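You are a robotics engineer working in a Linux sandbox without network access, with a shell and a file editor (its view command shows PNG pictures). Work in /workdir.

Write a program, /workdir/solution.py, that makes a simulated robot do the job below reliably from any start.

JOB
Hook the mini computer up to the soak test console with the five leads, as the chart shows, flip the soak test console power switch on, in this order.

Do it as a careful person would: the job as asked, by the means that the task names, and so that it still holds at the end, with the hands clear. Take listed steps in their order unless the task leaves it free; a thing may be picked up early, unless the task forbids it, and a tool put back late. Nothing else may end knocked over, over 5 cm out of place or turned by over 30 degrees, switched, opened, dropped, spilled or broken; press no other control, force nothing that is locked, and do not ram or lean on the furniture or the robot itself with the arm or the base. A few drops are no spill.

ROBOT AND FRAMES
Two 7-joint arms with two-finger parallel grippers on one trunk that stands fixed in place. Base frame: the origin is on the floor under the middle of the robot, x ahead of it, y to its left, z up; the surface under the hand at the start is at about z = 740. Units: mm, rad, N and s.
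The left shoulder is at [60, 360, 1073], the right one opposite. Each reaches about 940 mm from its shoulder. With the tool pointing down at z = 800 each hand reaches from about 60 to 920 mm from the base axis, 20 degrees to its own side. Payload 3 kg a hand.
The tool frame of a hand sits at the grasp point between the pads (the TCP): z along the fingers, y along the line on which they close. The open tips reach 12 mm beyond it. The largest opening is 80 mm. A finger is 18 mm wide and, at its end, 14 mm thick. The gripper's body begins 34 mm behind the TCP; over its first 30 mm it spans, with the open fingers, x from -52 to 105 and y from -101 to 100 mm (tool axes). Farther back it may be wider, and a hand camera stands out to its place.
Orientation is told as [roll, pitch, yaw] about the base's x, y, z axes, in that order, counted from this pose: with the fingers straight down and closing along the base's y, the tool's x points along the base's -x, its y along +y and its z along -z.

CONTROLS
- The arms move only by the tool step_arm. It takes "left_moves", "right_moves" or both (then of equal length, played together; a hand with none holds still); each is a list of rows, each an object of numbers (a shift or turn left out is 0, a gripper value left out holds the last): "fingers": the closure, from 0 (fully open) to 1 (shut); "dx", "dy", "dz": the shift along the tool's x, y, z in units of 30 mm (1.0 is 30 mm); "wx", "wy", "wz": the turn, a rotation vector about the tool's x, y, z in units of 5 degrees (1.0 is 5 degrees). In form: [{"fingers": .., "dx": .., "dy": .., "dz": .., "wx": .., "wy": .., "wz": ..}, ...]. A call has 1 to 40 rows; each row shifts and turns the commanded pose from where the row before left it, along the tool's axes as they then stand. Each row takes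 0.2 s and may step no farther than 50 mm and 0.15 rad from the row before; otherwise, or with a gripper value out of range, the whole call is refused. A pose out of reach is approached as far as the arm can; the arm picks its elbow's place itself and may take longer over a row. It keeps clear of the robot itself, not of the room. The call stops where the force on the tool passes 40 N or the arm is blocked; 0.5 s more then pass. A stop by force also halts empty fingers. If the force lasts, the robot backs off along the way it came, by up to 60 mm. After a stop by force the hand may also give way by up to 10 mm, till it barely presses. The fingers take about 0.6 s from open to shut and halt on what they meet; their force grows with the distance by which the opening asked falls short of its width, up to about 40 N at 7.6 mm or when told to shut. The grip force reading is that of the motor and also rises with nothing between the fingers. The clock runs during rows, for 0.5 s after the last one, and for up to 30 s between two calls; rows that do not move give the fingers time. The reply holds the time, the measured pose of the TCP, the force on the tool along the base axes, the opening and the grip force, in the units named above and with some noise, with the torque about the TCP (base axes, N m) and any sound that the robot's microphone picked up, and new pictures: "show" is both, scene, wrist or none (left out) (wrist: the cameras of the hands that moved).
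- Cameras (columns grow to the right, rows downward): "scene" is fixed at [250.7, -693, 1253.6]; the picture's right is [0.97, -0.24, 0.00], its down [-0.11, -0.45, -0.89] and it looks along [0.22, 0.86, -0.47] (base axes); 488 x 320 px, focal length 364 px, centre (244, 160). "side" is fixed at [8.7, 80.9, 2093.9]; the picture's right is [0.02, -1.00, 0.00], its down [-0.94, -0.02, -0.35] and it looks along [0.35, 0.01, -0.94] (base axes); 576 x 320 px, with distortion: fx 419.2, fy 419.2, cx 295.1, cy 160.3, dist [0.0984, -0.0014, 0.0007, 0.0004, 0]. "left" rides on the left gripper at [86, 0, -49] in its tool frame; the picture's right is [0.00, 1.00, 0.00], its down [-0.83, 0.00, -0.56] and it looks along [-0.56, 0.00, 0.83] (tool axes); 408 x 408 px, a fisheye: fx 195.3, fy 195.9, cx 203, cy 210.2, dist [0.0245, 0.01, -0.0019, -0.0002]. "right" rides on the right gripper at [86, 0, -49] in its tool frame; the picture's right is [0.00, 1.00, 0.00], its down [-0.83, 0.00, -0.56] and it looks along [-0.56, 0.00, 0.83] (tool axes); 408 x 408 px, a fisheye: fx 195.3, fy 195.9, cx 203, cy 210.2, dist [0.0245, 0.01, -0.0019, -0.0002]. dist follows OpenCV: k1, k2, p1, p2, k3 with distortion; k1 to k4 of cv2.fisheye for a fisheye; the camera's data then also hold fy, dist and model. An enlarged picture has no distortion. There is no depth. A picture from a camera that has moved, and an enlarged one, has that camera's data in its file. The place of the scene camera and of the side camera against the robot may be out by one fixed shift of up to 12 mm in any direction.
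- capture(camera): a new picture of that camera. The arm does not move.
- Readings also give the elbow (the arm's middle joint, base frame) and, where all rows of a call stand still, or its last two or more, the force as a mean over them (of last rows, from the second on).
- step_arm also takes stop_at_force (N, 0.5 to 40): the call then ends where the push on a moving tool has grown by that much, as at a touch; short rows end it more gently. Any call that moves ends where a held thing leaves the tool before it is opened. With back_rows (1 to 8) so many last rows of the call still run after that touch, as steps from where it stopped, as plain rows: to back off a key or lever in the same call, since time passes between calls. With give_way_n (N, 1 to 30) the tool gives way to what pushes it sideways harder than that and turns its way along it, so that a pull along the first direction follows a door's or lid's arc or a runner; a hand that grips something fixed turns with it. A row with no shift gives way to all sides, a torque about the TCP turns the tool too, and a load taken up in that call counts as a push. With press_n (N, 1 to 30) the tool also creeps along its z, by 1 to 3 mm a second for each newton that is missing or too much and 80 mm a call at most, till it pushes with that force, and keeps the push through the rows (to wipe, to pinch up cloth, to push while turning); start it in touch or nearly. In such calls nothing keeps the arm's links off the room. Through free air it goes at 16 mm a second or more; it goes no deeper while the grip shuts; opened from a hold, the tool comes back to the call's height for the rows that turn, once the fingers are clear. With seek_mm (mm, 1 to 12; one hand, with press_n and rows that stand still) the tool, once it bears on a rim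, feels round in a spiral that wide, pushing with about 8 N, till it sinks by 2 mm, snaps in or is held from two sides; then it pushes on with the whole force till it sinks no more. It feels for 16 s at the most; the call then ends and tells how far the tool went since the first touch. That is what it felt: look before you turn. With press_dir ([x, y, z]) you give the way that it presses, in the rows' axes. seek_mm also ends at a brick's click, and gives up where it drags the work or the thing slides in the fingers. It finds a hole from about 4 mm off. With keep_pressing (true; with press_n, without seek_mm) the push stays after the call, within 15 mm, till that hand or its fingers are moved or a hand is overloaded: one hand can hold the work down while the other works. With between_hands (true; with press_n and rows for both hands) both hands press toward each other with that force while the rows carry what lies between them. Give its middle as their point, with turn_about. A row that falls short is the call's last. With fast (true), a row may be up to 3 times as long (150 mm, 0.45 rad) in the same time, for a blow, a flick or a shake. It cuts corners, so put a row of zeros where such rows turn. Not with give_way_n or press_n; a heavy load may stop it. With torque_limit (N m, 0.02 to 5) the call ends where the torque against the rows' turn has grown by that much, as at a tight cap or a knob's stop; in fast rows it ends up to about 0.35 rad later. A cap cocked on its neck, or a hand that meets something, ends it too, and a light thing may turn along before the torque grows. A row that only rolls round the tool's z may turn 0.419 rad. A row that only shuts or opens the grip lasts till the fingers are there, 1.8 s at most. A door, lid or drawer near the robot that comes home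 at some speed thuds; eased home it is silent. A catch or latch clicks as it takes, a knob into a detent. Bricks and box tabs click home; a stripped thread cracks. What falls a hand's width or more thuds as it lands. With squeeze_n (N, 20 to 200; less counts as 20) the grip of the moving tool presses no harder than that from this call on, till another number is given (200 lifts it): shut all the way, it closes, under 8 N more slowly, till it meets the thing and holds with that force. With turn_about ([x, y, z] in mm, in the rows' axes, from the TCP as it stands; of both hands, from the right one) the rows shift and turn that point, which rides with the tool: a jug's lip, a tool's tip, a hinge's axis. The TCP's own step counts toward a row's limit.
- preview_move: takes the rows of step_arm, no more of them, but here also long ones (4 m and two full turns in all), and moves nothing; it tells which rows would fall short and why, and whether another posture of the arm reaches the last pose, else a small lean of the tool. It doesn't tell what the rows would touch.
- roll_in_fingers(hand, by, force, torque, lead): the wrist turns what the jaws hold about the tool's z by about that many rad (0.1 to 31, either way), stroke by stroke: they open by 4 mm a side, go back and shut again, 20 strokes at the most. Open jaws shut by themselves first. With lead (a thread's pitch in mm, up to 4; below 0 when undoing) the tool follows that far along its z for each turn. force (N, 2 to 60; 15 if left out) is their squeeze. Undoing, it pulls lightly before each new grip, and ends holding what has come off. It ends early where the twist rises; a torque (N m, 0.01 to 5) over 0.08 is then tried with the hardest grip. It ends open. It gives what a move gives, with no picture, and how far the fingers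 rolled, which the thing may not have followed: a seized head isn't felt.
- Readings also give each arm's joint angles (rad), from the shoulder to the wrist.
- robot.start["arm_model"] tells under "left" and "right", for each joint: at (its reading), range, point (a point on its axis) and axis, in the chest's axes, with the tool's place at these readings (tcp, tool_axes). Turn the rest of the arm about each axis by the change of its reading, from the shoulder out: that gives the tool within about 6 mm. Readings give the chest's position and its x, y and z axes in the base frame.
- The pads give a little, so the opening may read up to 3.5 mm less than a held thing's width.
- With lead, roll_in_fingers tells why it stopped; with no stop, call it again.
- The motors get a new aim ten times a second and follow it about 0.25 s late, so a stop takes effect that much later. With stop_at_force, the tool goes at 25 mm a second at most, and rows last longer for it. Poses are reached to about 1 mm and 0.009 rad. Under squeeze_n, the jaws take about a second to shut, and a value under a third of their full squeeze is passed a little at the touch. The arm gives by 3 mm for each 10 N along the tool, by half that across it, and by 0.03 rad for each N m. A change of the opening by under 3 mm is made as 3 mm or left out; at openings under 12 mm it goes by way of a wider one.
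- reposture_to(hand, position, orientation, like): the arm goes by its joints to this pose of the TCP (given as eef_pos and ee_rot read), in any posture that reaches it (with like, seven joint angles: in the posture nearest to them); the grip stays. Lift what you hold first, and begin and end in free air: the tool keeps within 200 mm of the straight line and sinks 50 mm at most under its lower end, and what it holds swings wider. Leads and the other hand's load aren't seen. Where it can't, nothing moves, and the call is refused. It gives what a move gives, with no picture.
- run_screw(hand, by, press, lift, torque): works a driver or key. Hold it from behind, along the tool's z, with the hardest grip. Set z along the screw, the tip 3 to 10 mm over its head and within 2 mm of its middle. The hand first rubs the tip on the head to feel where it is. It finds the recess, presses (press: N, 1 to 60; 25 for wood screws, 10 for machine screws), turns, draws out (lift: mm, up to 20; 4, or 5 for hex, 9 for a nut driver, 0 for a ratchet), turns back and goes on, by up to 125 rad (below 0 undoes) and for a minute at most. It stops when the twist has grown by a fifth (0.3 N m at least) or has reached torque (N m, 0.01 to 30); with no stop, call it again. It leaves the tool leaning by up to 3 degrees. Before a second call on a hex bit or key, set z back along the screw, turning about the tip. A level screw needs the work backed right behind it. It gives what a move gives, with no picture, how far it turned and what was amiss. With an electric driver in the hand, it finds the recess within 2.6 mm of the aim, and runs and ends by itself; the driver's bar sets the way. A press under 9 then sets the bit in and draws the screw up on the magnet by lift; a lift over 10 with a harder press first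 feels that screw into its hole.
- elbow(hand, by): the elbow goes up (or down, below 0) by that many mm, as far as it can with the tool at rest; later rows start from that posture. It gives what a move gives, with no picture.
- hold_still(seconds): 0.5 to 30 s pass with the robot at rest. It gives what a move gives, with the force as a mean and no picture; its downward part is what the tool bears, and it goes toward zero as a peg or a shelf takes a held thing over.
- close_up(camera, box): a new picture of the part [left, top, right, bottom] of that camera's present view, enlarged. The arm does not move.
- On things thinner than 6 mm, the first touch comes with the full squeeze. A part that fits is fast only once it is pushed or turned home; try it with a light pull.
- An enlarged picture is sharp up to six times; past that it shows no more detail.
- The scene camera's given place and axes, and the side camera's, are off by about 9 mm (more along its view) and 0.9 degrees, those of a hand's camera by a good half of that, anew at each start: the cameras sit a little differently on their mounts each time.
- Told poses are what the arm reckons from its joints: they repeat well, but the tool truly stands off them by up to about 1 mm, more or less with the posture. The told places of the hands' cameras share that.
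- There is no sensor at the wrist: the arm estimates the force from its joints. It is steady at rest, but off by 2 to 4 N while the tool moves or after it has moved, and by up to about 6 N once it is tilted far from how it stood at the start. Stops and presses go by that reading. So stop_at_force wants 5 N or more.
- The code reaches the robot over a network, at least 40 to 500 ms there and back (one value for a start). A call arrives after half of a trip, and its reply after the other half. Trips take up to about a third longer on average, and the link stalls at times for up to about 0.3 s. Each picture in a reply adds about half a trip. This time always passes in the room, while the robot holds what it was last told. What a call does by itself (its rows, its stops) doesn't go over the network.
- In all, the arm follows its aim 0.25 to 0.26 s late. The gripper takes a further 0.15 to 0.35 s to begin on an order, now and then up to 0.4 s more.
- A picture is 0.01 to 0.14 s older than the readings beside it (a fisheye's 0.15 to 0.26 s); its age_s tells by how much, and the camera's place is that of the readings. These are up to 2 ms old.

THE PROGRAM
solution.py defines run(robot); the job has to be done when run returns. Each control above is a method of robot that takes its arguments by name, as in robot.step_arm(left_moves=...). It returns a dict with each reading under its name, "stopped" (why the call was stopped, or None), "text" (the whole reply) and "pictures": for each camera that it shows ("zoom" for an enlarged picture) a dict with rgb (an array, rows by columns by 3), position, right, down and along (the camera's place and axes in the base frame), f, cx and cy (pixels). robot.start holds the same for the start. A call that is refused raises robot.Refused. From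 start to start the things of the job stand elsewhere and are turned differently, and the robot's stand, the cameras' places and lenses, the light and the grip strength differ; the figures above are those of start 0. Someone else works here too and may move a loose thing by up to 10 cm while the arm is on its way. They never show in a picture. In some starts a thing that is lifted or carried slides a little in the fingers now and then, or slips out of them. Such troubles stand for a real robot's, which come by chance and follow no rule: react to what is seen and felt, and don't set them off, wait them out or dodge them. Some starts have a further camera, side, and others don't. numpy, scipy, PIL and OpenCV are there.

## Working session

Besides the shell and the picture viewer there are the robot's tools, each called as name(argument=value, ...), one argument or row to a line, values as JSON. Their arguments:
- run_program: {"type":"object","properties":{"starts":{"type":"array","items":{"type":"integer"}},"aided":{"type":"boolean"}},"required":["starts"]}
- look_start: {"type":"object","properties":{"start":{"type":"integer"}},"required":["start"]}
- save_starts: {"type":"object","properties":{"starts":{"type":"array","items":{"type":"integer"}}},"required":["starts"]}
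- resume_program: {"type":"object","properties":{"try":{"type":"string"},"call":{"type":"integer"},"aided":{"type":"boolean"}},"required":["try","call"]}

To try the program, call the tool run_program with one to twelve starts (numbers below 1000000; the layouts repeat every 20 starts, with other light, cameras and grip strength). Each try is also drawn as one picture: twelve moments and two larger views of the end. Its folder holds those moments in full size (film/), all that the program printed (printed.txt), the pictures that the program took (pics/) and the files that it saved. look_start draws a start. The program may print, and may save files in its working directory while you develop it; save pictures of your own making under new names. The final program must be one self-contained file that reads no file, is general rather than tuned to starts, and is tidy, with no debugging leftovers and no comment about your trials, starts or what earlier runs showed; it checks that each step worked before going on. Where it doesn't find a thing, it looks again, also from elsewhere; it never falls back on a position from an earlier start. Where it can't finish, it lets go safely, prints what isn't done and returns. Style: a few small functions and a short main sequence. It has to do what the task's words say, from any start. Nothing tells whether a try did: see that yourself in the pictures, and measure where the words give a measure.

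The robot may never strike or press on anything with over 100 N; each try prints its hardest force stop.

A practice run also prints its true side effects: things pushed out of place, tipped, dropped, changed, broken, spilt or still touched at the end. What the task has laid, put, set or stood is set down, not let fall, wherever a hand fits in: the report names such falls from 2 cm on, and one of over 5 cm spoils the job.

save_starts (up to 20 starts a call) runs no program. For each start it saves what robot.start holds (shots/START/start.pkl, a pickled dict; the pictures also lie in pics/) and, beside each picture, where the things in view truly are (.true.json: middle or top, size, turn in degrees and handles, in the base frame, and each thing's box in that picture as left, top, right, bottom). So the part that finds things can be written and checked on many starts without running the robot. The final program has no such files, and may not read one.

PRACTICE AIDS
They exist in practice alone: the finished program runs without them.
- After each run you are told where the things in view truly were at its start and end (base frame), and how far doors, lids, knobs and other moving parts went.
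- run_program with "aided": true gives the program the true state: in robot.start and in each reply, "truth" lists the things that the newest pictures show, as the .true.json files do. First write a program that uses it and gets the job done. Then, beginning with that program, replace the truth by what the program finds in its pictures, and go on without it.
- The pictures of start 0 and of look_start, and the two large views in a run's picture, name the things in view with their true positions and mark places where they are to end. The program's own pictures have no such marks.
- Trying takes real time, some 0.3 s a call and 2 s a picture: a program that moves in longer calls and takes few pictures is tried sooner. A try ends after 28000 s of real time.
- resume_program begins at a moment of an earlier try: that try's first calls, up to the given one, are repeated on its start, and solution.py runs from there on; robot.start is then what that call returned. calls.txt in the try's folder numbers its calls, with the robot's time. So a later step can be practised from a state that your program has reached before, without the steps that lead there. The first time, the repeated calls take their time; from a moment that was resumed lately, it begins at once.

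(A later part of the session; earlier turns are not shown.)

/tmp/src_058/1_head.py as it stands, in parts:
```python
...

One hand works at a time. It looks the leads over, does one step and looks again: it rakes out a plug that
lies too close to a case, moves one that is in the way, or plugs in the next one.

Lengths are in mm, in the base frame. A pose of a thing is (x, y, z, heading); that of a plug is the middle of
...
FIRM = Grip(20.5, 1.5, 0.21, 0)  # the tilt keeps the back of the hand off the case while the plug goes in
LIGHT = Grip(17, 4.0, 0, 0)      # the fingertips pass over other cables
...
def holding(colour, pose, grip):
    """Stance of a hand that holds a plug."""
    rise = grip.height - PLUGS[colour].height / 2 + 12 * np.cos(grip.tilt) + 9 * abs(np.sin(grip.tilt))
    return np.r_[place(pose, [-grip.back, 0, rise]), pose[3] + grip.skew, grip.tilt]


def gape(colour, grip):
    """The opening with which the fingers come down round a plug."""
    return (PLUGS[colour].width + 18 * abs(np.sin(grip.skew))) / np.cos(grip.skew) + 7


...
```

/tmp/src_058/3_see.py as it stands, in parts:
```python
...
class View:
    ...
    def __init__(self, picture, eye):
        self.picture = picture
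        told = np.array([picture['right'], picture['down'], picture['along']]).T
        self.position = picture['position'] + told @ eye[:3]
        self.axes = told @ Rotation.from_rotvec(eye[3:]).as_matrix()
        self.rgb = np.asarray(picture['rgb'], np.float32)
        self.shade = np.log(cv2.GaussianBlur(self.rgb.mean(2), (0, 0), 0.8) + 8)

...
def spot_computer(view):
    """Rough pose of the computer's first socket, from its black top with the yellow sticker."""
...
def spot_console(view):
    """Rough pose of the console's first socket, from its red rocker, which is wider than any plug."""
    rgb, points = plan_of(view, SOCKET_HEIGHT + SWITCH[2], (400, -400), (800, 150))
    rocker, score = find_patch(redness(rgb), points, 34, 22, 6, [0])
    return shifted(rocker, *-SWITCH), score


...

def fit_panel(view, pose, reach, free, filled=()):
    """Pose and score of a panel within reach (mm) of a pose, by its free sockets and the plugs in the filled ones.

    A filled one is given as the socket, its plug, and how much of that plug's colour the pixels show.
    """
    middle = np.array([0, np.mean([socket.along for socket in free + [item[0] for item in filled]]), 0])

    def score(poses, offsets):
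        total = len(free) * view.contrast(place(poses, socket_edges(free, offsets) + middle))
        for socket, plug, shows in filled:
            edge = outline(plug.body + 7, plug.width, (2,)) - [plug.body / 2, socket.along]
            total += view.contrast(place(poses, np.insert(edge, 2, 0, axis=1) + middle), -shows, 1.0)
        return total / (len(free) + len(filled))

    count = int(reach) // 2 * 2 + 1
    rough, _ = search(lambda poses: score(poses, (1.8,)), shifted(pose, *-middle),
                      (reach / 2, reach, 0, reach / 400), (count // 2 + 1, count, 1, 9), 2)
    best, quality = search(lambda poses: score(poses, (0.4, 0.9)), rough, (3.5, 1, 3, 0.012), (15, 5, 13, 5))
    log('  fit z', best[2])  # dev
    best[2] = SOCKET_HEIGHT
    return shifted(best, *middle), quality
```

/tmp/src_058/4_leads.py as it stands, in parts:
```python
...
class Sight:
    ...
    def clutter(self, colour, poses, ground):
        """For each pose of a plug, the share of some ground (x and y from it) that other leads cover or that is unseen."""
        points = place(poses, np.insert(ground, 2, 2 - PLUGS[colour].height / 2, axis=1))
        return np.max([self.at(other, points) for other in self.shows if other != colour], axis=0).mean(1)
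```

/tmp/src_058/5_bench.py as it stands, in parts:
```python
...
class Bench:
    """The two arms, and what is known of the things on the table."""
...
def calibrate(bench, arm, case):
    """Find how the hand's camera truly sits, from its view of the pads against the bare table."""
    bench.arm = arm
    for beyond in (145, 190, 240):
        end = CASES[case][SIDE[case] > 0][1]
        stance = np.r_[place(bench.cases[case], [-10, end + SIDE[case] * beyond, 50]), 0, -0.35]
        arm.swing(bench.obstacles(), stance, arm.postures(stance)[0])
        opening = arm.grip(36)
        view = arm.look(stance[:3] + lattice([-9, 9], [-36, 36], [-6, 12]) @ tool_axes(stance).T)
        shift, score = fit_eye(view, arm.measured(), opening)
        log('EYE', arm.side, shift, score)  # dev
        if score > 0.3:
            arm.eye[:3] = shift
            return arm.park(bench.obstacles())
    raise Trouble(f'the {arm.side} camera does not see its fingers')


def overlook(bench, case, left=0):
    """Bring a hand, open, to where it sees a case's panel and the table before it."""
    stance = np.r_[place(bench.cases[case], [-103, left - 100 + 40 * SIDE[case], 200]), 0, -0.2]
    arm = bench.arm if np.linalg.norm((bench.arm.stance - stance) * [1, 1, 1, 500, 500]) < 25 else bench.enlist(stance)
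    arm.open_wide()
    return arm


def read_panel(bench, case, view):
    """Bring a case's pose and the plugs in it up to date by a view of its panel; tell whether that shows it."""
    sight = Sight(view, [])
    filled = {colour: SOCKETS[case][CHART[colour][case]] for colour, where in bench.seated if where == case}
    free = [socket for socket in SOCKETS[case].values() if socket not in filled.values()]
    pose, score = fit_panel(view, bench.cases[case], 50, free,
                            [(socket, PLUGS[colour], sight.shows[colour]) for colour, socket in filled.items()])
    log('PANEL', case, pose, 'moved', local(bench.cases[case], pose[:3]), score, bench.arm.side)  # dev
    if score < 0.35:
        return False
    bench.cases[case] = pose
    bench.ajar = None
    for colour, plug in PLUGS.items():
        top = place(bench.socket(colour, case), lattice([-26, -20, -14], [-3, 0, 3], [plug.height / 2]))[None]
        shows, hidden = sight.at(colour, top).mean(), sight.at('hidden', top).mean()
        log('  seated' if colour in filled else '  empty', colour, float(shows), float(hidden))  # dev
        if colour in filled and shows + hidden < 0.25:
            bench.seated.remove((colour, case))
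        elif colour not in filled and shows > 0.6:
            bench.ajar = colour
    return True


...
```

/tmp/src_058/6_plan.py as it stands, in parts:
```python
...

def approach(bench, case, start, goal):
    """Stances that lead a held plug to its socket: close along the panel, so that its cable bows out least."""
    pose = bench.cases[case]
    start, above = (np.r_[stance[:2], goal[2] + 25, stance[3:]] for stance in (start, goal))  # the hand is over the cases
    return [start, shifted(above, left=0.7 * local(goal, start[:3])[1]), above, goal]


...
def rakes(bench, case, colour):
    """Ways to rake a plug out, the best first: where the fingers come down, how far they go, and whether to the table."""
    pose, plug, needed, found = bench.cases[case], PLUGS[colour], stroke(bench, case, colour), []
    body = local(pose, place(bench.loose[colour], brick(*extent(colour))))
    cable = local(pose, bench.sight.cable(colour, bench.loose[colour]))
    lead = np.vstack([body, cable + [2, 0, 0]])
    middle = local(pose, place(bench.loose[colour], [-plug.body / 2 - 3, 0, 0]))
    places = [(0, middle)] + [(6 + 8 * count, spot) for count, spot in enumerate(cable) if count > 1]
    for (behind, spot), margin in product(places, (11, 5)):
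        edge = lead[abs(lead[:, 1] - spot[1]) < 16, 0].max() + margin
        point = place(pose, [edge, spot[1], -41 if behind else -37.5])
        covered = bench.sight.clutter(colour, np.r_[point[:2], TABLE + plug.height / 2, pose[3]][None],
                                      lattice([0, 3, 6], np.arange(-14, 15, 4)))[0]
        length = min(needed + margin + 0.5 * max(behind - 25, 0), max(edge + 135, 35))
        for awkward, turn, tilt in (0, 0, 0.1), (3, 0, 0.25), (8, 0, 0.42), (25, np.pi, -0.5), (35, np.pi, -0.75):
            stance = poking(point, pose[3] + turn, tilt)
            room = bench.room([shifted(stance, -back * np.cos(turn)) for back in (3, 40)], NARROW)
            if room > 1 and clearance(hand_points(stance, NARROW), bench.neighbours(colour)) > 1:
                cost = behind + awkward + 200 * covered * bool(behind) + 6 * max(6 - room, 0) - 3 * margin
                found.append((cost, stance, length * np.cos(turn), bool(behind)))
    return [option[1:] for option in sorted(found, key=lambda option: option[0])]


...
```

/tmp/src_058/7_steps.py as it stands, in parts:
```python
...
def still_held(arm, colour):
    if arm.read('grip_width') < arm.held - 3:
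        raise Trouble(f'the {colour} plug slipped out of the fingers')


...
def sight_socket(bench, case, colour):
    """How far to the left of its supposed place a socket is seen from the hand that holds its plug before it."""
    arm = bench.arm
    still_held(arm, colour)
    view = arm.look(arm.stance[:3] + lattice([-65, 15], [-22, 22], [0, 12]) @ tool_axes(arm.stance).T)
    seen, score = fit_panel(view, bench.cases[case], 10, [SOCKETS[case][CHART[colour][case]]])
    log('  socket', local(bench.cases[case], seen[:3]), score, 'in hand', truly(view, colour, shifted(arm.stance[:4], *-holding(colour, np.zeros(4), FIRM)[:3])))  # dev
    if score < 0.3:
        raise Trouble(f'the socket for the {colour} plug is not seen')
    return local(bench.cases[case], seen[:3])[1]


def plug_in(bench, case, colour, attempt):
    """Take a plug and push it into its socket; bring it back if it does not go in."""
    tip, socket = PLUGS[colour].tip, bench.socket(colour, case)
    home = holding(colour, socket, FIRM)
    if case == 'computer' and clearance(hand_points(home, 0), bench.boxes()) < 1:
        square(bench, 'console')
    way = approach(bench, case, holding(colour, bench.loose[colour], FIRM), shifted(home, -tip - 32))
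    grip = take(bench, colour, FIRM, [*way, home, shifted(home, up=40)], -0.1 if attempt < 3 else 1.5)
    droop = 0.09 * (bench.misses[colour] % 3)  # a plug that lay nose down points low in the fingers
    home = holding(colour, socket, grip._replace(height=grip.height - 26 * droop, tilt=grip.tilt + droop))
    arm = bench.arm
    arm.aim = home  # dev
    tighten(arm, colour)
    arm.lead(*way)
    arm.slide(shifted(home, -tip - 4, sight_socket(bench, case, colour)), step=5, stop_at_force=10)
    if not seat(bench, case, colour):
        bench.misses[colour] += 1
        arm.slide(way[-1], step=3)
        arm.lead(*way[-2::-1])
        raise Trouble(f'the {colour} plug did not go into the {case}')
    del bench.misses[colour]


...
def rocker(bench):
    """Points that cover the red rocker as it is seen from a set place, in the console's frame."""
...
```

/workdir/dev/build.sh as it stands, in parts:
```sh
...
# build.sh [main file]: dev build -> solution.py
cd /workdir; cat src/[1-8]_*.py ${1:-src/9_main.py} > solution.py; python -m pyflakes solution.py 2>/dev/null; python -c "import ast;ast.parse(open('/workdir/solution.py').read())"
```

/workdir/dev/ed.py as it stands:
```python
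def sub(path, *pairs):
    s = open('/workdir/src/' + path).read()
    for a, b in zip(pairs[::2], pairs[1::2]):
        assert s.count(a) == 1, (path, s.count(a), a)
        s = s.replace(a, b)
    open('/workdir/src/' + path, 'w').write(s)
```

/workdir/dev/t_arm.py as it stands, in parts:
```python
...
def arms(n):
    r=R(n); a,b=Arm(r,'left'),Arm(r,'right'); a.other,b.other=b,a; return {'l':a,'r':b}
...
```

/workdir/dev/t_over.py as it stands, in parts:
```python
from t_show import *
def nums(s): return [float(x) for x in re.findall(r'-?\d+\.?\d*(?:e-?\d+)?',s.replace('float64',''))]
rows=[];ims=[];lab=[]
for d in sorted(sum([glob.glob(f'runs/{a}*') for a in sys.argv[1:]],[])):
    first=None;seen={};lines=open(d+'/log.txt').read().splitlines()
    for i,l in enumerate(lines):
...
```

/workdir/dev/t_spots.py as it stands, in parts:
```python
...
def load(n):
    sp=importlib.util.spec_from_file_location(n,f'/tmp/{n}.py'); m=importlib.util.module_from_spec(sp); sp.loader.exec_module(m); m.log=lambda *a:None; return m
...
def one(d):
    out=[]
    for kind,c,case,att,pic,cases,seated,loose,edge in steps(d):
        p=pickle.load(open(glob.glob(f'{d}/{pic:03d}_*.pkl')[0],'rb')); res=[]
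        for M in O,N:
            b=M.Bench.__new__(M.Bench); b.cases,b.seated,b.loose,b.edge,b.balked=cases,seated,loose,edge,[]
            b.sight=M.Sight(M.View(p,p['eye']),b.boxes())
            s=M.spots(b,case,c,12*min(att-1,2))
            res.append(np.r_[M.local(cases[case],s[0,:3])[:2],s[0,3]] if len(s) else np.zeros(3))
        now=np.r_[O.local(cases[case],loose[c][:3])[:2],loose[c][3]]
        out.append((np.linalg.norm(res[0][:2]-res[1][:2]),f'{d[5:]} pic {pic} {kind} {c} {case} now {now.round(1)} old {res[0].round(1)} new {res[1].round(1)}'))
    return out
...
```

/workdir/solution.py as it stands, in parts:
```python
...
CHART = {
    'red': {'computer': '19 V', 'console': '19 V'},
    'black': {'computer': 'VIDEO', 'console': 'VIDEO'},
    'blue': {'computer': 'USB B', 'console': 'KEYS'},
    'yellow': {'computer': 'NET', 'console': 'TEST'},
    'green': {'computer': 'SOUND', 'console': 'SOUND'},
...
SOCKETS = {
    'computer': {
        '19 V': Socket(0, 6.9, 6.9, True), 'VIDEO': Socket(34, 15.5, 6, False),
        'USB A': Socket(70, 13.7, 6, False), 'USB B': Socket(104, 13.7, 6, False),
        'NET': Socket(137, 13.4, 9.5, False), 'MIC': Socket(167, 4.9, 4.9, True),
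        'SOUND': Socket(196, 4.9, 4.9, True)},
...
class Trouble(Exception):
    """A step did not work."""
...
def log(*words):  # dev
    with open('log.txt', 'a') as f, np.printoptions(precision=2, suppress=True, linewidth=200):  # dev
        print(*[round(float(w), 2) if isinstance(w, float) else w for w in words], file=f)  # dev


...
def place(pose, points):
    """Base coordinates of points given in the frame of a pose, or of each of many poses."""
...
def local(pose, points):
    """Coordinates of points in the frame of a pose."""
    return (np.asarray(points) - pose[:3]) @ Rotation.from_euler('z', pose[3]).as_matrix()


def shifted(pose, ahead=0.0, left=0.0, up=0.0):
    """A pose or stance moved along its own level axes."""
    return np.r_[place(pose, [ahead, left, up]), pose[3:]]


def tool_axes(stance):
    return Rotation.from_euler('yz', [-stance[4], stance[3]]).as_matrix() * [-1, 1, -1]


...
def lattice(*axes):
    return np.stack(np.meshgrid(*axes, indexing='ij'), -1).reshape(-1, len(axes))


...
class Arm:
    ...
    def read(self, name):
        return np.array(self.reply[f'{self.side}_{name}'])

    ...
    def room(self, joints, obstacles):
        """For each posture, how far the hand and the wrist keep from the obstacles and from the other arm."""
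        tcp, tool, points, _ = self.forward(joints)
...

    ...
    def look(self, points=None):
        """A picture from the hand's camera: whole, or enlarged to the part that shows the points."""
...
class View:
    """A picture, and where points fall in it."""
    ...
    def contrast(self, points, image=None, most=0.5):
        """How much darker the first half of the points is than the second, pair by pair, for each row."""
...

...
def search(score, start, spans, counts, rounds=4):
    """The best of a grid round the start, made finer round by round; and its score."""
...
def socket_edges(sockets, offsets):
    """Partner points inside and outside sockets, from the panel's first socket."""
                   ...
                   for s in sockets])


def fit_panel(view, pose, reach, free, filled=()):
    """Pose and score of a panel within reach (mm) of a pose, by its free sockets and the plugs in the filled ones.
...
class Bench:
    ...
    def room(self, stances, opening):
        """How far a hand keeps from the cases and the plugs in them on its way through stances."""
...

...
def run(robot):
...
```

View /workdir/v/a.png

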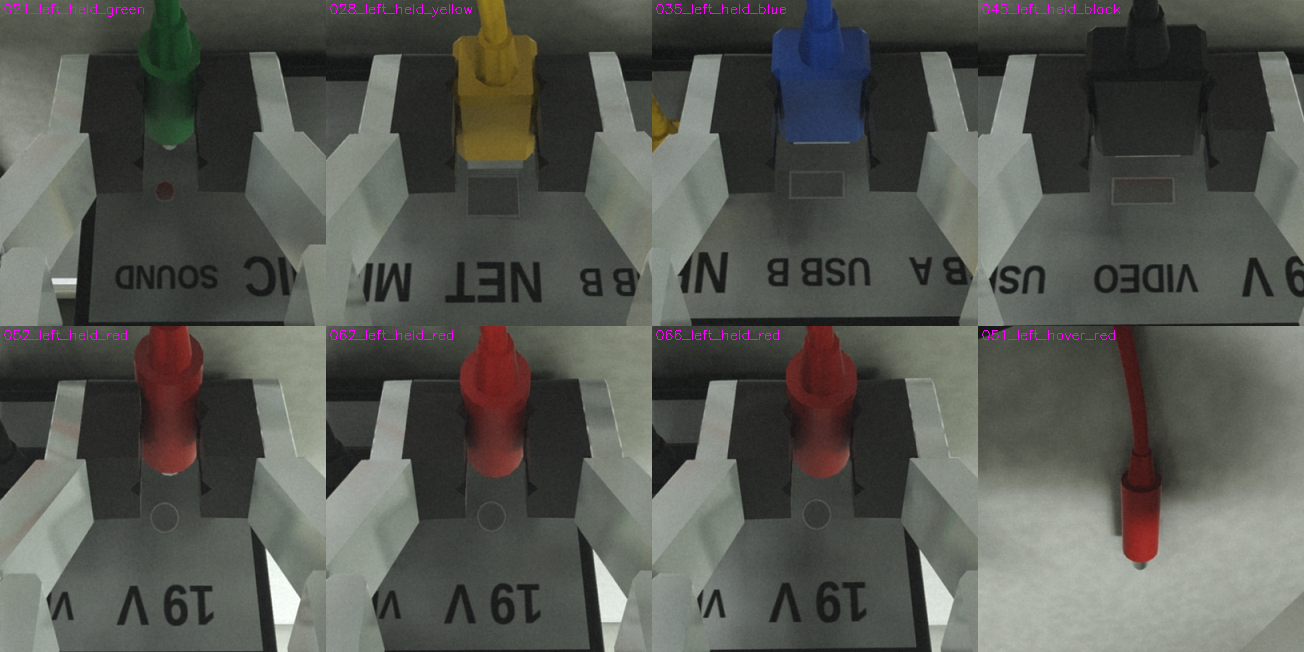

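```bash
cd /workdir; cat > dev/t_sock2.py <<'EOF'
import sys,re,glob,pickle; sys.path.insert(0,'/workdir')
import solution as S
from solution import *
S.log=lambda *a:None
def nums(s): return [float(x) for x in re.findall(r'-?\d+\.?\d*(?:e-?\d+)?',s.replace('float64',''))]
rows=[]
for d in sorted(glob.glob('/workdir/runs/05[0358]*')):
    cases={}
    for l in open(d+'/log.txt'):
        w=l.split()
        if not w: continue
        if w[0]=='PANEL' and nums(l)[7]>0.35: cases[w[1]]=np.array(nums(l)[:4])
        if w[0]=='STEP': colour,case=w[2],w[3]
        if w[0]=='pic': pic=int(w[1])
        if w[0]=='socket':
            p=pickle.load(open(glob.glob(f'{d}/{pic:03d}_*.pkl')[0],'rb')); view=View(p,p['eye'])
            pose=cases[case]; sk=SOCKETS[case][CHART[colour][case]]
            a,sa=fit_panel(view,pose,10,[sk])
            edges=socket_edges([sk],(0.4,0.9))
            b,sb=search(lambda q:view.contrast(place(q,edges)),pose,(6,6,4,0),(13,25,9,1),3)
            rows.append((d[-12:],pic,colour,local(pose,a[:3])[1],sa,*local(pose,b[:3]),sb))
R=np.array([r[3:] for r in rows]); print(len(rows))
print('diff pct',np.percentile(abs(R[:,0]-R[:,3]),[50,90,95]),'lat pct',np.percentile(abs(R[:,3]),[50,90,99,100]),'depth',np.percentile(R[:,2],[0,5,50,95,100]),'z',np.percentile(R[:,4],[0,5,50,95,100]))
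for r in rows:
    if abs(r[3]-r[6])>0.35 or r[8]<0.4 or abs(r[6])>2.5: print(r[:3],np.round(r[3:],2))
EOF
cd /tmp; time python /workdir/dev/t_sock2.py
```

```text
483
diff pct [0.04936552 0.1528979  0.24212863] lat pct [0.73476109 1.7        2.97902032 6.68      ] depth [-6.26165653  0.52        4.48        6.95255212  7.6858159 ] z [-2.56 -1.4  -0.4   0.84  4.  ]
('050_start158', 25, 'yellow') [ 6.8   0.08  6.68 -0.88 -0.4   0.22]
('050_start158', 29, 'yellow') [-0.76  0.25 -5.04 -0.62  1.6   0.26]
('050_start158', 46, 'yellow') [-0.51  0.32  6.    0.08  4.    0.45]
('050_start170', 36, 'black') [ 2.77  0.83  4.75  2.75 -1.24  0.83]
('050_start170', 43, 'red') [ 2.53  0.76  5.91  2.56 -1.16  0.76]
('050_start170', 83, 'yellow') [ 2.77  0.84  3.03  2.77 -1.    0.84]
('050_start173', 50, 'blue') [2.79 0.73 2.88 2.8  0.84 0.73]
('053_start182', 37, 'yellow') [ 5.64  0.22 -6.26  4.48  3.4   0.22]
('053_start187', 41, 'blue') [-1.5   0.56 -3.88 -1.88  2.16  0.58]
('053_start192', 40, 'red') [ 7.66  0.58  7.69 -0.54 -1.4   0.65]
('053_start192', 50, 'red') [ 6.97  0.4  -3.35 -0.73  1.4   0.58]
('053_start192', 57, 'red') [ 7.25  0.39 -4.15 -0.66  2.    0.56]
('053_start192', 91, 'black') [-7.28  0.23 -5.39 -0.93  4.    0.36]
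('053_start198', 36, 'black') [ 2.73  0.85  5.49  2.78 -0.84  0.84]
('053_start198', 43, 'red') [ 2.86  0.78  6.45  2.86 -1.16  0.78]
('055_start192', 43, 'red') [ 7.    0.58 -3.12  6.68  0.24  0.56]
('055_start192', 47, 'red') [ 7.34  0.39 -5.67 -0.84  1.4   0.53]
('055_start192', 51, 'red') [ 8.41  0.41 -5.35 -0.55  1.4   0.59]
('055_start192', 55, 'red') [ 7.19  0.39 -4.67 -1.05  1.4   0.56]
('055_start207', 76, 'black') [-3.5   0.83  3.48 -3.5   0.84  0.82]
('055_start207', 91, 'red') [-3.84  0.74  5.68 -3.78  0.44  0.74]
('055_start217', 77, 'yellow') [2.69 0.72 4.52 2.7  0.16 0.72]
('055_start218', 42, 'black') [ 2.73  0.78  2.68  2.62 -0.56  0.78]
('055_start218', 49, 'red') [ 2.76  0.68  4.37  2.66 -1.    0.68]
('058_start207', 80, 'red') [-3.54  0.68  5.36 -3.5   0.6   0.68]
('058_start225', 28, 'yellow') [-0.38  0.38  5.68 -0.36 -1.56  0.39]
('058_start225', 35, 'blue') [-0.5   0.32  6.28 -0.5  -1.56  0.29]
('058_start225', 45, 'black') [-0.06  0.35  6.68 -0.07 -1.56  0.35]
('058_start225', 52, 'red') [11.19  0.24  7.68 -0.28 -1.56  0.23]
('058_start225', 62, 'red') [11.46  0.22  7.52 -0.16 -1.56  0.25]
('058_start225', 66, 'red') [-10.32   0.24   6.88  -0.8   -2.16   0.36]
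('058_start225', 70, 'red') [-9.52  0.26  6.88 -0.88 -2.16  0.37]
('058_start225', 74, 'red') [-10.48   0.22   6.88  -0.92  -2.16   0.34]
('058_start225', 78, 'red') [-10.41   0.25   5.28  -0.7   -1.56   0.34]
('058_start225', 85, 'red') [-9.43  0.2   6.68 -0.19 -1.4   0.3 ]
('058_start225', 89, 'red') [-9.57  0.24  7.68 -0.62 -2.56  0.37]
('058_start225', 96, 'red') [-9.7   0.19  6.52 -0.22 -1.4   0.28]
('058_start225', 100, 'red') [-0.93  0.38  6.56 -0.88 -2.    0.38]
real	0m54.695s
user	0m32.009s
sys	0m6.560s
```

```bash
cd /workdir; cat > /tmp/e.py <<'EOF'
import sys; sys.path.insert(0,'/workdir/dev')
from ed import sub
sub('7_steps.py',
'''    arm = bench.arm
    still_held(arm, colour)
    view = arm.look(arm.stance[:3] + lattice([-65, 15], [-22, 22], [0, 12]) @ tool_axes(arm.stance).T)
    seen, score = fit_panel(view, bench.cases[case], 10, [SOCKETS[case][CHART[colour][case]]])
''',
'''    arm, pose = bench.arm, bench.cases[case]
    still_held(arm, colour)
    view = arm.look(arm.stance[:3] + lattice([-65, 15], [-22, 22], [0, 12]) @ tool_axes(arm.stance).T)
    edges = socket_edges([SOCKETS[case][CHART[colour][case]]], (0.4, 0.9))
    seen, score = search(lambda poses: view.contrast(place(poses, edges)), pose, (6, 6, 4, 0), (13, 25, 9, 1), 3)
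    left = local(pose, seen[:3])[1]
''',
'''    if score < 0.3:
        raise Trouble(f'the socket for the {colour} plug is not seen')
    return local(bench.cases[case], seen[:3])[1]
''',
'''    if score < 0.1 + 0.08 * abs(left):  # farther off, the fingers' edges can pass for it
        raise Trouble(f'the socket for the {colour} plug is not seen')
    return left
''')
sub('3_see.py',
'''def fit_panel(view, pose, reach, free, filled=()):
    """Pose and score of a panel within reach (mm) of a pose, by its free sockets and the plugs in the filled ones.
''',
'''def fit_panel(view, pose, free, filled):
    """Pose and score of a panel near a pose, by its free sockets and the plugs in the filled ones.
''',
'''    count = int(reach) // 2 * 2 + 1
    rough, _ = search(lambda poses: score(poses, (1.8,)), shifted(pose, *-middle),
                      (reach / 2, reach, 0, reach / 400), (count // 2 + 1, count, 1, 9), 2)
''',
'''    rough, _ = search(lambda poses: score(poses, (1.8,)), shifted(pose, *-middle), (25, 50, 0, 0.125), (26, 51, 1, 9), 2)
''')
sub('5_bench.py', "fit_panel(view, bench.cases[case], 50, free,", "fit_panel(view, bench.cases[case], free,")
EOF
python /tmp/e.py; cat > dev/final.py <<'EOF'
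# final.py: clean build -> solution.py
import glob,re,subprocess
s=''.join(open(f).read().rstrip('\n')+'\n\n\n' for f in sorted(glob.glob('/workdir/src/[1-9]_*.py')))
s=''.join(l for l in s.splitlines(True) if not l.rstrip().endswith('# dev'))
s=re.sub(r'\n{4,}','\n\n\n',s).rstrip('\n')+'\n'
open('/workdir/solution.py','w').write(s)
subprocess.run('python -m pyflakes /workdir/solution.py',shell=True)
for i,l in enumerate(s.splitlines(),1):
    if len(l)>120: print(i,len(l),l)
print(len(s.splitlines()),'lines')
EOF
python dev/final.py; grep -n "log(\|truth\|pickle\|sys\.\|aim\|open(" solution.py; python dev/sm.py 058_start199 30 | cut -c1-160
```

```text
52 121 ORDER = {'computer': ('green', 'yellow', 'blue', 'black', 'red'), 'console': ('black', 'red', 'yellow', 'blue', 'green')}
560 121     rough, _ = search(lambda poses: score(poses, (1.8,)), shifted(pose, *-middle), (25, 50, 0, 0.125), (26, 51, 1, 9), 2)
654 123         """For each pose of a plug, the share of some ground (x and y from it) that other leads cover or that is unseen."""
876 122     return all(bench.room([holding(colour, bench.loose[colour], grip)], gape(colour, grip)) < 3 for grip in (LIGHT, FIRM))
979 122     start, above = (np.r_[stance[:2], goal[2] + 25, stance[3:]] for stance in (start, goal))  # the hand is over the cases
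992 122     """Ways to rake a plug out, the best first: where the fingers come down, how far they go, and whether to the table."""
1420 lines
408:        self.shade = np.log(cv2.GaussianBlur(self.rgb.mean(2), (0, 0), 0.8) + 8)
058_start199 Mbla Mred Sgre Myel Pgre Pyel Sblu Pblu Pbla Sred Pred |Myel Mbla Pbla Sred Myel Pred ! Sred Myel ! Myel ! Pred Mred ! Sred Pred Mred Sred Pred Rye
     60:hover red [3.46 2.55 0. ] -0.04 0.94 truly [-2.2 -4.05 2. -0.14]
     62:seen yellow [-160.41, -72.48, -1.48, 0.29] [15.54, -1.73]
     63:seen yellow [-161.76, -69.13, -0.97, 0.15] [16.28, -9.83]
     64:seen yellow [-0.93, 173.44, -0.1, 0.4] [0.3, -20.11]
     67:seen yellow [-117.44, -82.62, -1.41, 0.25] [17.01, -1.22]
     68:seen yellow [-116.5, -74.56, -1.3, 0.15] [24.26, -6.24]
     69:seen yellow [-1.1, 172.72, -0.12, 0.41] [0.34, -19.59]
     70:hover red [23.43 -4.05 0. ] -0.04 0.75 truly [-21.47 -1.52 13. -0. ]
     70:the red plug does not sit squarely in the fingers
     72:seen yellow [-108.69, -94.48, -1.57, 0.31] [1.58, 0.46]
     73:seen yellow [-97.64, -84.68, -0.6, 0.2] [-2.38, -15.35]
     74:seen yellow [0.63, 173.45, -0.13, 0.42] [0.6, -19.51]
     75:hover red [10.96 -3.58 0. ] 0.01 0.9 truly [-10.22 -2.02 12. -0.15]
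     78:the fingers did not shut on the yellow plug alone
     81:the fingers did not shut on the yellow plug alone
     84:the hand came down on something
python3.13: No module named pyflakes
```

```bash
cd /workdir; cat > /tmp/e.py <<'EOF'
import sys; sys.path.insert(0,'/workdir/dev')
from ed import sub
sub('1_head.py',
'''One hand works at a time. It looks the leads over, does one step and looks again: it rakes out a plug that
lies too close to a case, moves one that is in the way, or plugs in the next one.
''',
'''One hand works at a time. First it eases both cases back against the rail behind them. Then it looks the leads
over, does one step and looks again: it draws out a plug that lies too close to a case, moves one that is in the
way, or plugs in the next one. When all ten plugs have snapped in and are seen in their sockets, it presses the rocker.
''',
'''ORDER = {'computer': ('green', 'yellow', 'blue', 'black', 'red'), 'console': ('black', 'red', 'yellow', 'blue', 'green')}
''',
'''ORDER = {'computer': ('green', 'yellow', 'blue', 'black', 'red'),
         'console': ('black', 'red', 'yellow', 'blue', 'green')}
''')
sub('3_see.py',
'''    rough, _ = search(lambda poses: score(poses, (1.8,)), shifted(pose, *-middle), (25, 50, 0, 0.125), (26, 51, 1, 9), 2)
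''',
'''    start = shifted(pose, *-middle)
    rough, _ = search(lambda poses: score(poses, (1.8,)), start, (25, 50, 0, 0.125), (26, 51, 1, 9), 2)
''')
sub('4_leads.py', "the share of some ground (x and y from it) that other leads cover or that is unseen.", "the share of some ground (x and y from it) that is unseen or under other leads.")
sub('6_plan.py',
'''    return all(bench.room([holding(colour, bench.loose[colour], grip)], gape(colour, grip)) < 3 for grip in (LIGHT, FIRM))
''',
'''    pose = bench.loose[colour]
    return all(bench.room([holding(colour, pose, grip)], gape(colour, grip)) < 3 for grip in (LIGHT, FIRM))
''',
'''def approach(bench, case, start, goal):
    """Stances that lead a held plug to its socket: close along the panel, so that its cable bows out least."""
    pose = bench.cases[case]
    start, above = (np.r_[stance[:2], goal[2] + 25, stance[3:]] for stance in (start, goal))  # the hand is over the cases
''',
'''def approach(start, goal):
    """Stances that lead a held plug to its socket: high, and close along the panel, so that its cable bows least."""
    start, above = (np.r_[stance[:2], goal[2] + 25, stance[3:]] for stance in (start, goal))
''',
"where the fingers come down, how far they go, and whether to the table.", "where the fingers come down, how far they go, if they touch the table.",
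'''        covered = bench.sight.clutter(colour, np.r_[point''', '''        clutter = bench.sight.clutter(colour, np.r_[point''',
"200 * covered * bool(behind)", "200 * clutter * bool(behind)")
sub('7_steps.py', "approach(bench, case, holding(", "approach(holding(")
EOF
python /tmp/e.py; cat > dev/lint.py <<'EOF'
import ast,builtins,symtable,sys,re
src=open('/workdir/solution.py').read(); top=symtable.symtable(src,'s','exec'); tree=ast.parse(src)
defined={s.get_name() for s in top.get_symbols() if s.is_assigned() or s.is_imported() or s.is_namespace()}
def walk(t):
    for s in t.get_symbols():
        if s.is_global() and s.is_referenced() and s.get_name() not in defined and not hasattr(builtins,s.get_name()): print('undefined',t.get_name(),s.get_name())
    for c in t.get_children(): walk(c)
walk(top)
for n in defined:
    if len(re.findall(r'\b'+n+r'\b',src))<2: print('unused',n)
for f in ast.walk(tree):
    if isinstance(f,ast.FunctionDef):
        loads={n.id for n in ast.walk(f) if isinstance(n,ast.Name) and isinstance(n.ctx,ast.Load)}
        stores={n.id for n in ast.walk(f) if isinstance(n,ast.Name) and isinstance(n.ctx,ast.Store)}|{a.arg for a in f.args.args}
        if stores-loads-{'_','self'}: print('unused local',f.name,stores-loads-{'_','self'})
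        if len(re.findall(r'\b'+f.name+r'\b',src))<2 and f.name not in('run','__init__'): print('unused def',f.name)
EOF
sed -i '/pyflakes/d' dev/final.py; python dev/final.py; python dev/lint.py; tail -30 solution.py; grep -n "#" solution.py | cut -c1-170
```

```text
995 121     """Ways to rake a plug out, the best first: where the fingers come down, how far they go, if they touch the table."""
1423 lines
unused run
unused local shove {'attempt', 'case'}

def switch_on(bench):
    """Press the rocker's raised far edge down, and see that its top has tipped away from the camera."""
    off = persist(bench, rocker)
    for force, beyond in (12, 8), (24, 4), (34, 11):
        edge = [np.percentile(off[:, 0], 99) + beyond, np.median(off[:, 1]), SWITCH[2]]
        clicked = persist(bench, press, edge, force)
        if len(persist(bench, rocker)) < (0.96 if clicked else 0.9) * len(off):
            return
    raise Trouble('the rocker did not go over')


def run(robot):
    bench = Bench(robot)
    try:
        for action, (arm, case) in product((find_case, calibrate), zip(bench.arms, ORDER)):
            action(bench, arm, case)
        for action, case in product((find_panel, square), reversed(ORDER)):
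            persist(bench, action, case)
        hook_up(bench, 'computer')
        while hook_up(bench, 'console') and hook_up(bench, 'computer'):
            pass
        switch_on(bench)
    except Trouble as trouble:
        missing = [f'the {colour} lead is not in the {case}' for case in ORDER for colour in bench.waiting(case)]
        print(f'Stopped, as {trouble}. Not done:', ', '.join(missing + ['the console is not switched on']))
    with suppress(Trouble):
        let_go(bench.arm, 135)
        if len(bench.cases) == len(CASES):
            bench.arm.park(bench.obstacles())
21:CAMERA = np.array([86.0, 0, -49])  # in the tool frame
25:Grip = namedtuple('Grip', 'back height tilt skew')  # behind the body's front; of the fingertips over its underside
27:FIRM = Grip(20.5, 1.5, 0.21, 0)  # the tilt keeps the back of the hand off the case while the plug goes in
28:LIGHT = Grip(17, 4.0, 0, 0)      # the fingertips pass over other cables
29:NARROW, WIDE = 4, 72             # the openings with which the fingers push things, and span a plug's length
30:GENTLE, FULL = 20, 200           # limits to the fingers' squeeze
31:PATIENCE = 60                    # so many setbacks are put up with
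40:SLEEVE = np.array([[-14, -3.5, -3.5], [0, 3.5, 3.5]])  # lowest and highest corner, from the back of a plug's body
41:# Red, green and blue of the leads, as shares of the table's.
43:# The chart: each lead's socket on the computer and on the console.
51:# The way that the loose plugs point on each side, and the order in which no cable hangs before a free socket.
55:GROUND = {'computer': (-196, 170), 'console': (-380, 0)}  # where they may be laid, to the left of the first socket
56:# Sockets by their distance to the right of the first one.
68:# Lowest and highest corner of each case, from its first socket: inward, to the left, up.
70:SWITCH = np.array([33.0, -207, 63])  # top of the rocker, from the console's first socket
81:# ---------------------------------------------------------------- geometry
165:# ---------------------------------------------------------------- moving an arm
176:        self.eye = np.zeros(6)  # how the camera truly sits off its told place: shift and turn, in its own axes
179:        self.held = None  # the width that the fingers have shut on
367:        limit = {'squeeze_n': FULL} if self.held is None else {}  # a hold does not get harder before it ends
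399:# ---------------------------------------------------------------- seeing
662:# ---------------------------------------------------------------- the bench
670:        self.arm = left       # the one at work
671:        self.shunned = None   # the one that has just failed
673:        self.cases = {}       # the poses of their first sockets
674:        self.seated = set()   # (colour, case)
675:        self.sight = None     # the latest survey
676:        self.edge = {}        # for each case, how far before it the table is known to reach
677:        self.loose = {}       # the poses of the plugs that it shows, by colour
678:        self.grips = {}       # the light grips that they can be taken with
679:        self.balked = []      # (colour, grip) that failed since the last step that worked
680:        self.misses = Counter()  # how often each lead has missed its socket
681:        self.ajar = None      # the colour of a plug that sticks in its socket without being home
844:# ---------------------------------------------------------------- planning
872:               if min(tilt * (back + 5 - body), tilt * (back - 5)) < 1.7)  # the fingers' low edge is beside the body
917:    outward = max(np.cos(now[3] - bench.cases[case][3]), 0)  # slack that way pushes cables off the table
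923:    near = np.outer(distance, np.linspace(0, 1, 80)) < 45  # such a cable may lie on this lead and catch the fingers
947:    anchor = cable[-1] - [0, SIDE[case] * 8 * (25 - len(cable)), 0]  # the cable swings about it
956:    for turn in (-0.2, 0.2):  # its cable may turn it when it is let go
1072:# ---------------------------------------------------------------- steps
1090:    ends = [(high[1] - 45, 0.45), (low[1] + 45, -0.45)][::SIDE[case]]  # each swings about the other's rear corner
1143:    lower(arm, stance, (5 if PLUGS[colour].round else 6) - grip.height)  # the fingertips must reach below its middle
1271:    elif not arm.slide(shifted(arm.stance, -20), step=1, stop_at_force=10):  # a harder pull would drag the case
1288:    if score < 0.1 + 0.08 * abs(left):  # farther off, the fingers' edges can pass for it
1301:    droop = 0.09 * (bench.misses[colour] % 3)  # a plug that lay nose down points low in the fingers
```

```bash
cd /workdir; cat > /tmp/e.py <<'EOF'
import sys; sys.path.insert(0,'/workdir/dev')
from ed import sub
sub('2_arm.py', "self.eye = np.zeros(6)  # how the camera truly sits off its told place: shift and turn, in its own axes", "self.eye = np.zeros(3)  # how far the camera truly sits off its told place, in its own axes")
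sub('3_see.py', '''        told = np.array([picture['right'], picture['down'], picture['along']]).T
        self.position = picture['position'] + told @ eye[:3]
        self.axes = told @ Rotation.from_rotvec(eye[3:]).as_matrix()
''', '''        self.axes = np.array([picture['right'], picture['down'], picture['along']]).T
        self.position = picture['position'] + self.axes @ eye
''')
sub('5_bench.py', "arm.eye[:3] = shift", "arm.eye = shift")
sub('6_plan.py', "where the fingers come down, how far they go, if they touch the table.", "where the fingers come down, how far they go, if to the table.")
EOF
python /tmp/e.py; sed -i "s/View(p,p\['eye'\])/View(p,p['eye'][:3])/" dev/t_show.py dev/t_sock2.py; grep -n "eye" src/*.py | grep -v "# dev" | cut -c1-150; python dev/final.py; python dev/lint.py; rm -rf /tmp/src_059; cp -r src /tmp/src_059; cp solution.py /tmp/solution_059.py
cat > /tmp/t.py <<'EOF'
import sys,pickle; sys.path.insert(0,'/workdir')
from solution import *
class R:
    start=pickle.load(open('/workdir/shots/210/start.pkl','rb'))
b=Bench(R()); print(spot_computer(View(R.start['pictures']['left'],b.arms[0].eye)), spot_console(View(R.start['pictures']['right'],b.arms[1].eye)))
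p=pickle.load(open('/workdir/runs/055_start210/071_left_panel.pkl','rb')); b.cases={'console':np.array([490,70,782,0.])}; b.seated={('black','console'),('red','console')}
print(read_panel(b,'console',View(p,p['eye'][:3])),b.cases,b.seated)
print(len(approach(np.array([300,0,760,1,.2]),np.array([450,0,790,0,.2]))))
EOF
cd /tmp; python /tmp/t.py
```

```text
src/2_arm.py:12:        self.eye = np.zeros(3)  # how far the camera truly sits off its told place, in its own axes
src/2_arm.py:37:        turn, shift, points, axes = np.tile(np.eye(3), (len(joints), 1, 1)), self.chest, [], []
src/2_arm.py:57:            change = away + (columns @ np.linalg.solve(jacobian @ columns + 1e-3 * np.eye(6), rest))[..., 0]
src/2_arm.py:229:            return View(reply['pictures'][self.side], self.eye)
src/2_arm.py:233:        pixels = View(whole, self.eye).pixels(points)
src/2_arm.py:239:        return View(reply['pictures']['zoom'], self.eye)
src/3_see.py:6:    def __init__(self, picture, eye):
src/3_see.py:9:        self.position = picture['position'] + self.axes @ eye
src/3_see.py:17:        if lens.get('model') == 'fisheye':
src/3_see.py:133:def fit_eye(view, stance, opening):
src/5_bench.py:106:        shift, score = fit_eye(view, arm.measured(), opening)
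src/5_bench.py:109:            arm.eye = shift
1422 lines
unused run
unused local shove {'case', 'attempt'}
(array([ 4.87088337e+02,  3.88447613e+02,  7.82000000e+02, -9.87197551e-02]), np.float32(0.7327112)) (array([473.,  91., 782.,   0.]), np.float32(0.8449439))
True {'console': array([ 4.99504719e+02,  7.85710955e+01,  7.82000000e+02, -4.56000000e-03])} {('red', 'console'), ('black', 'console')}
4
```

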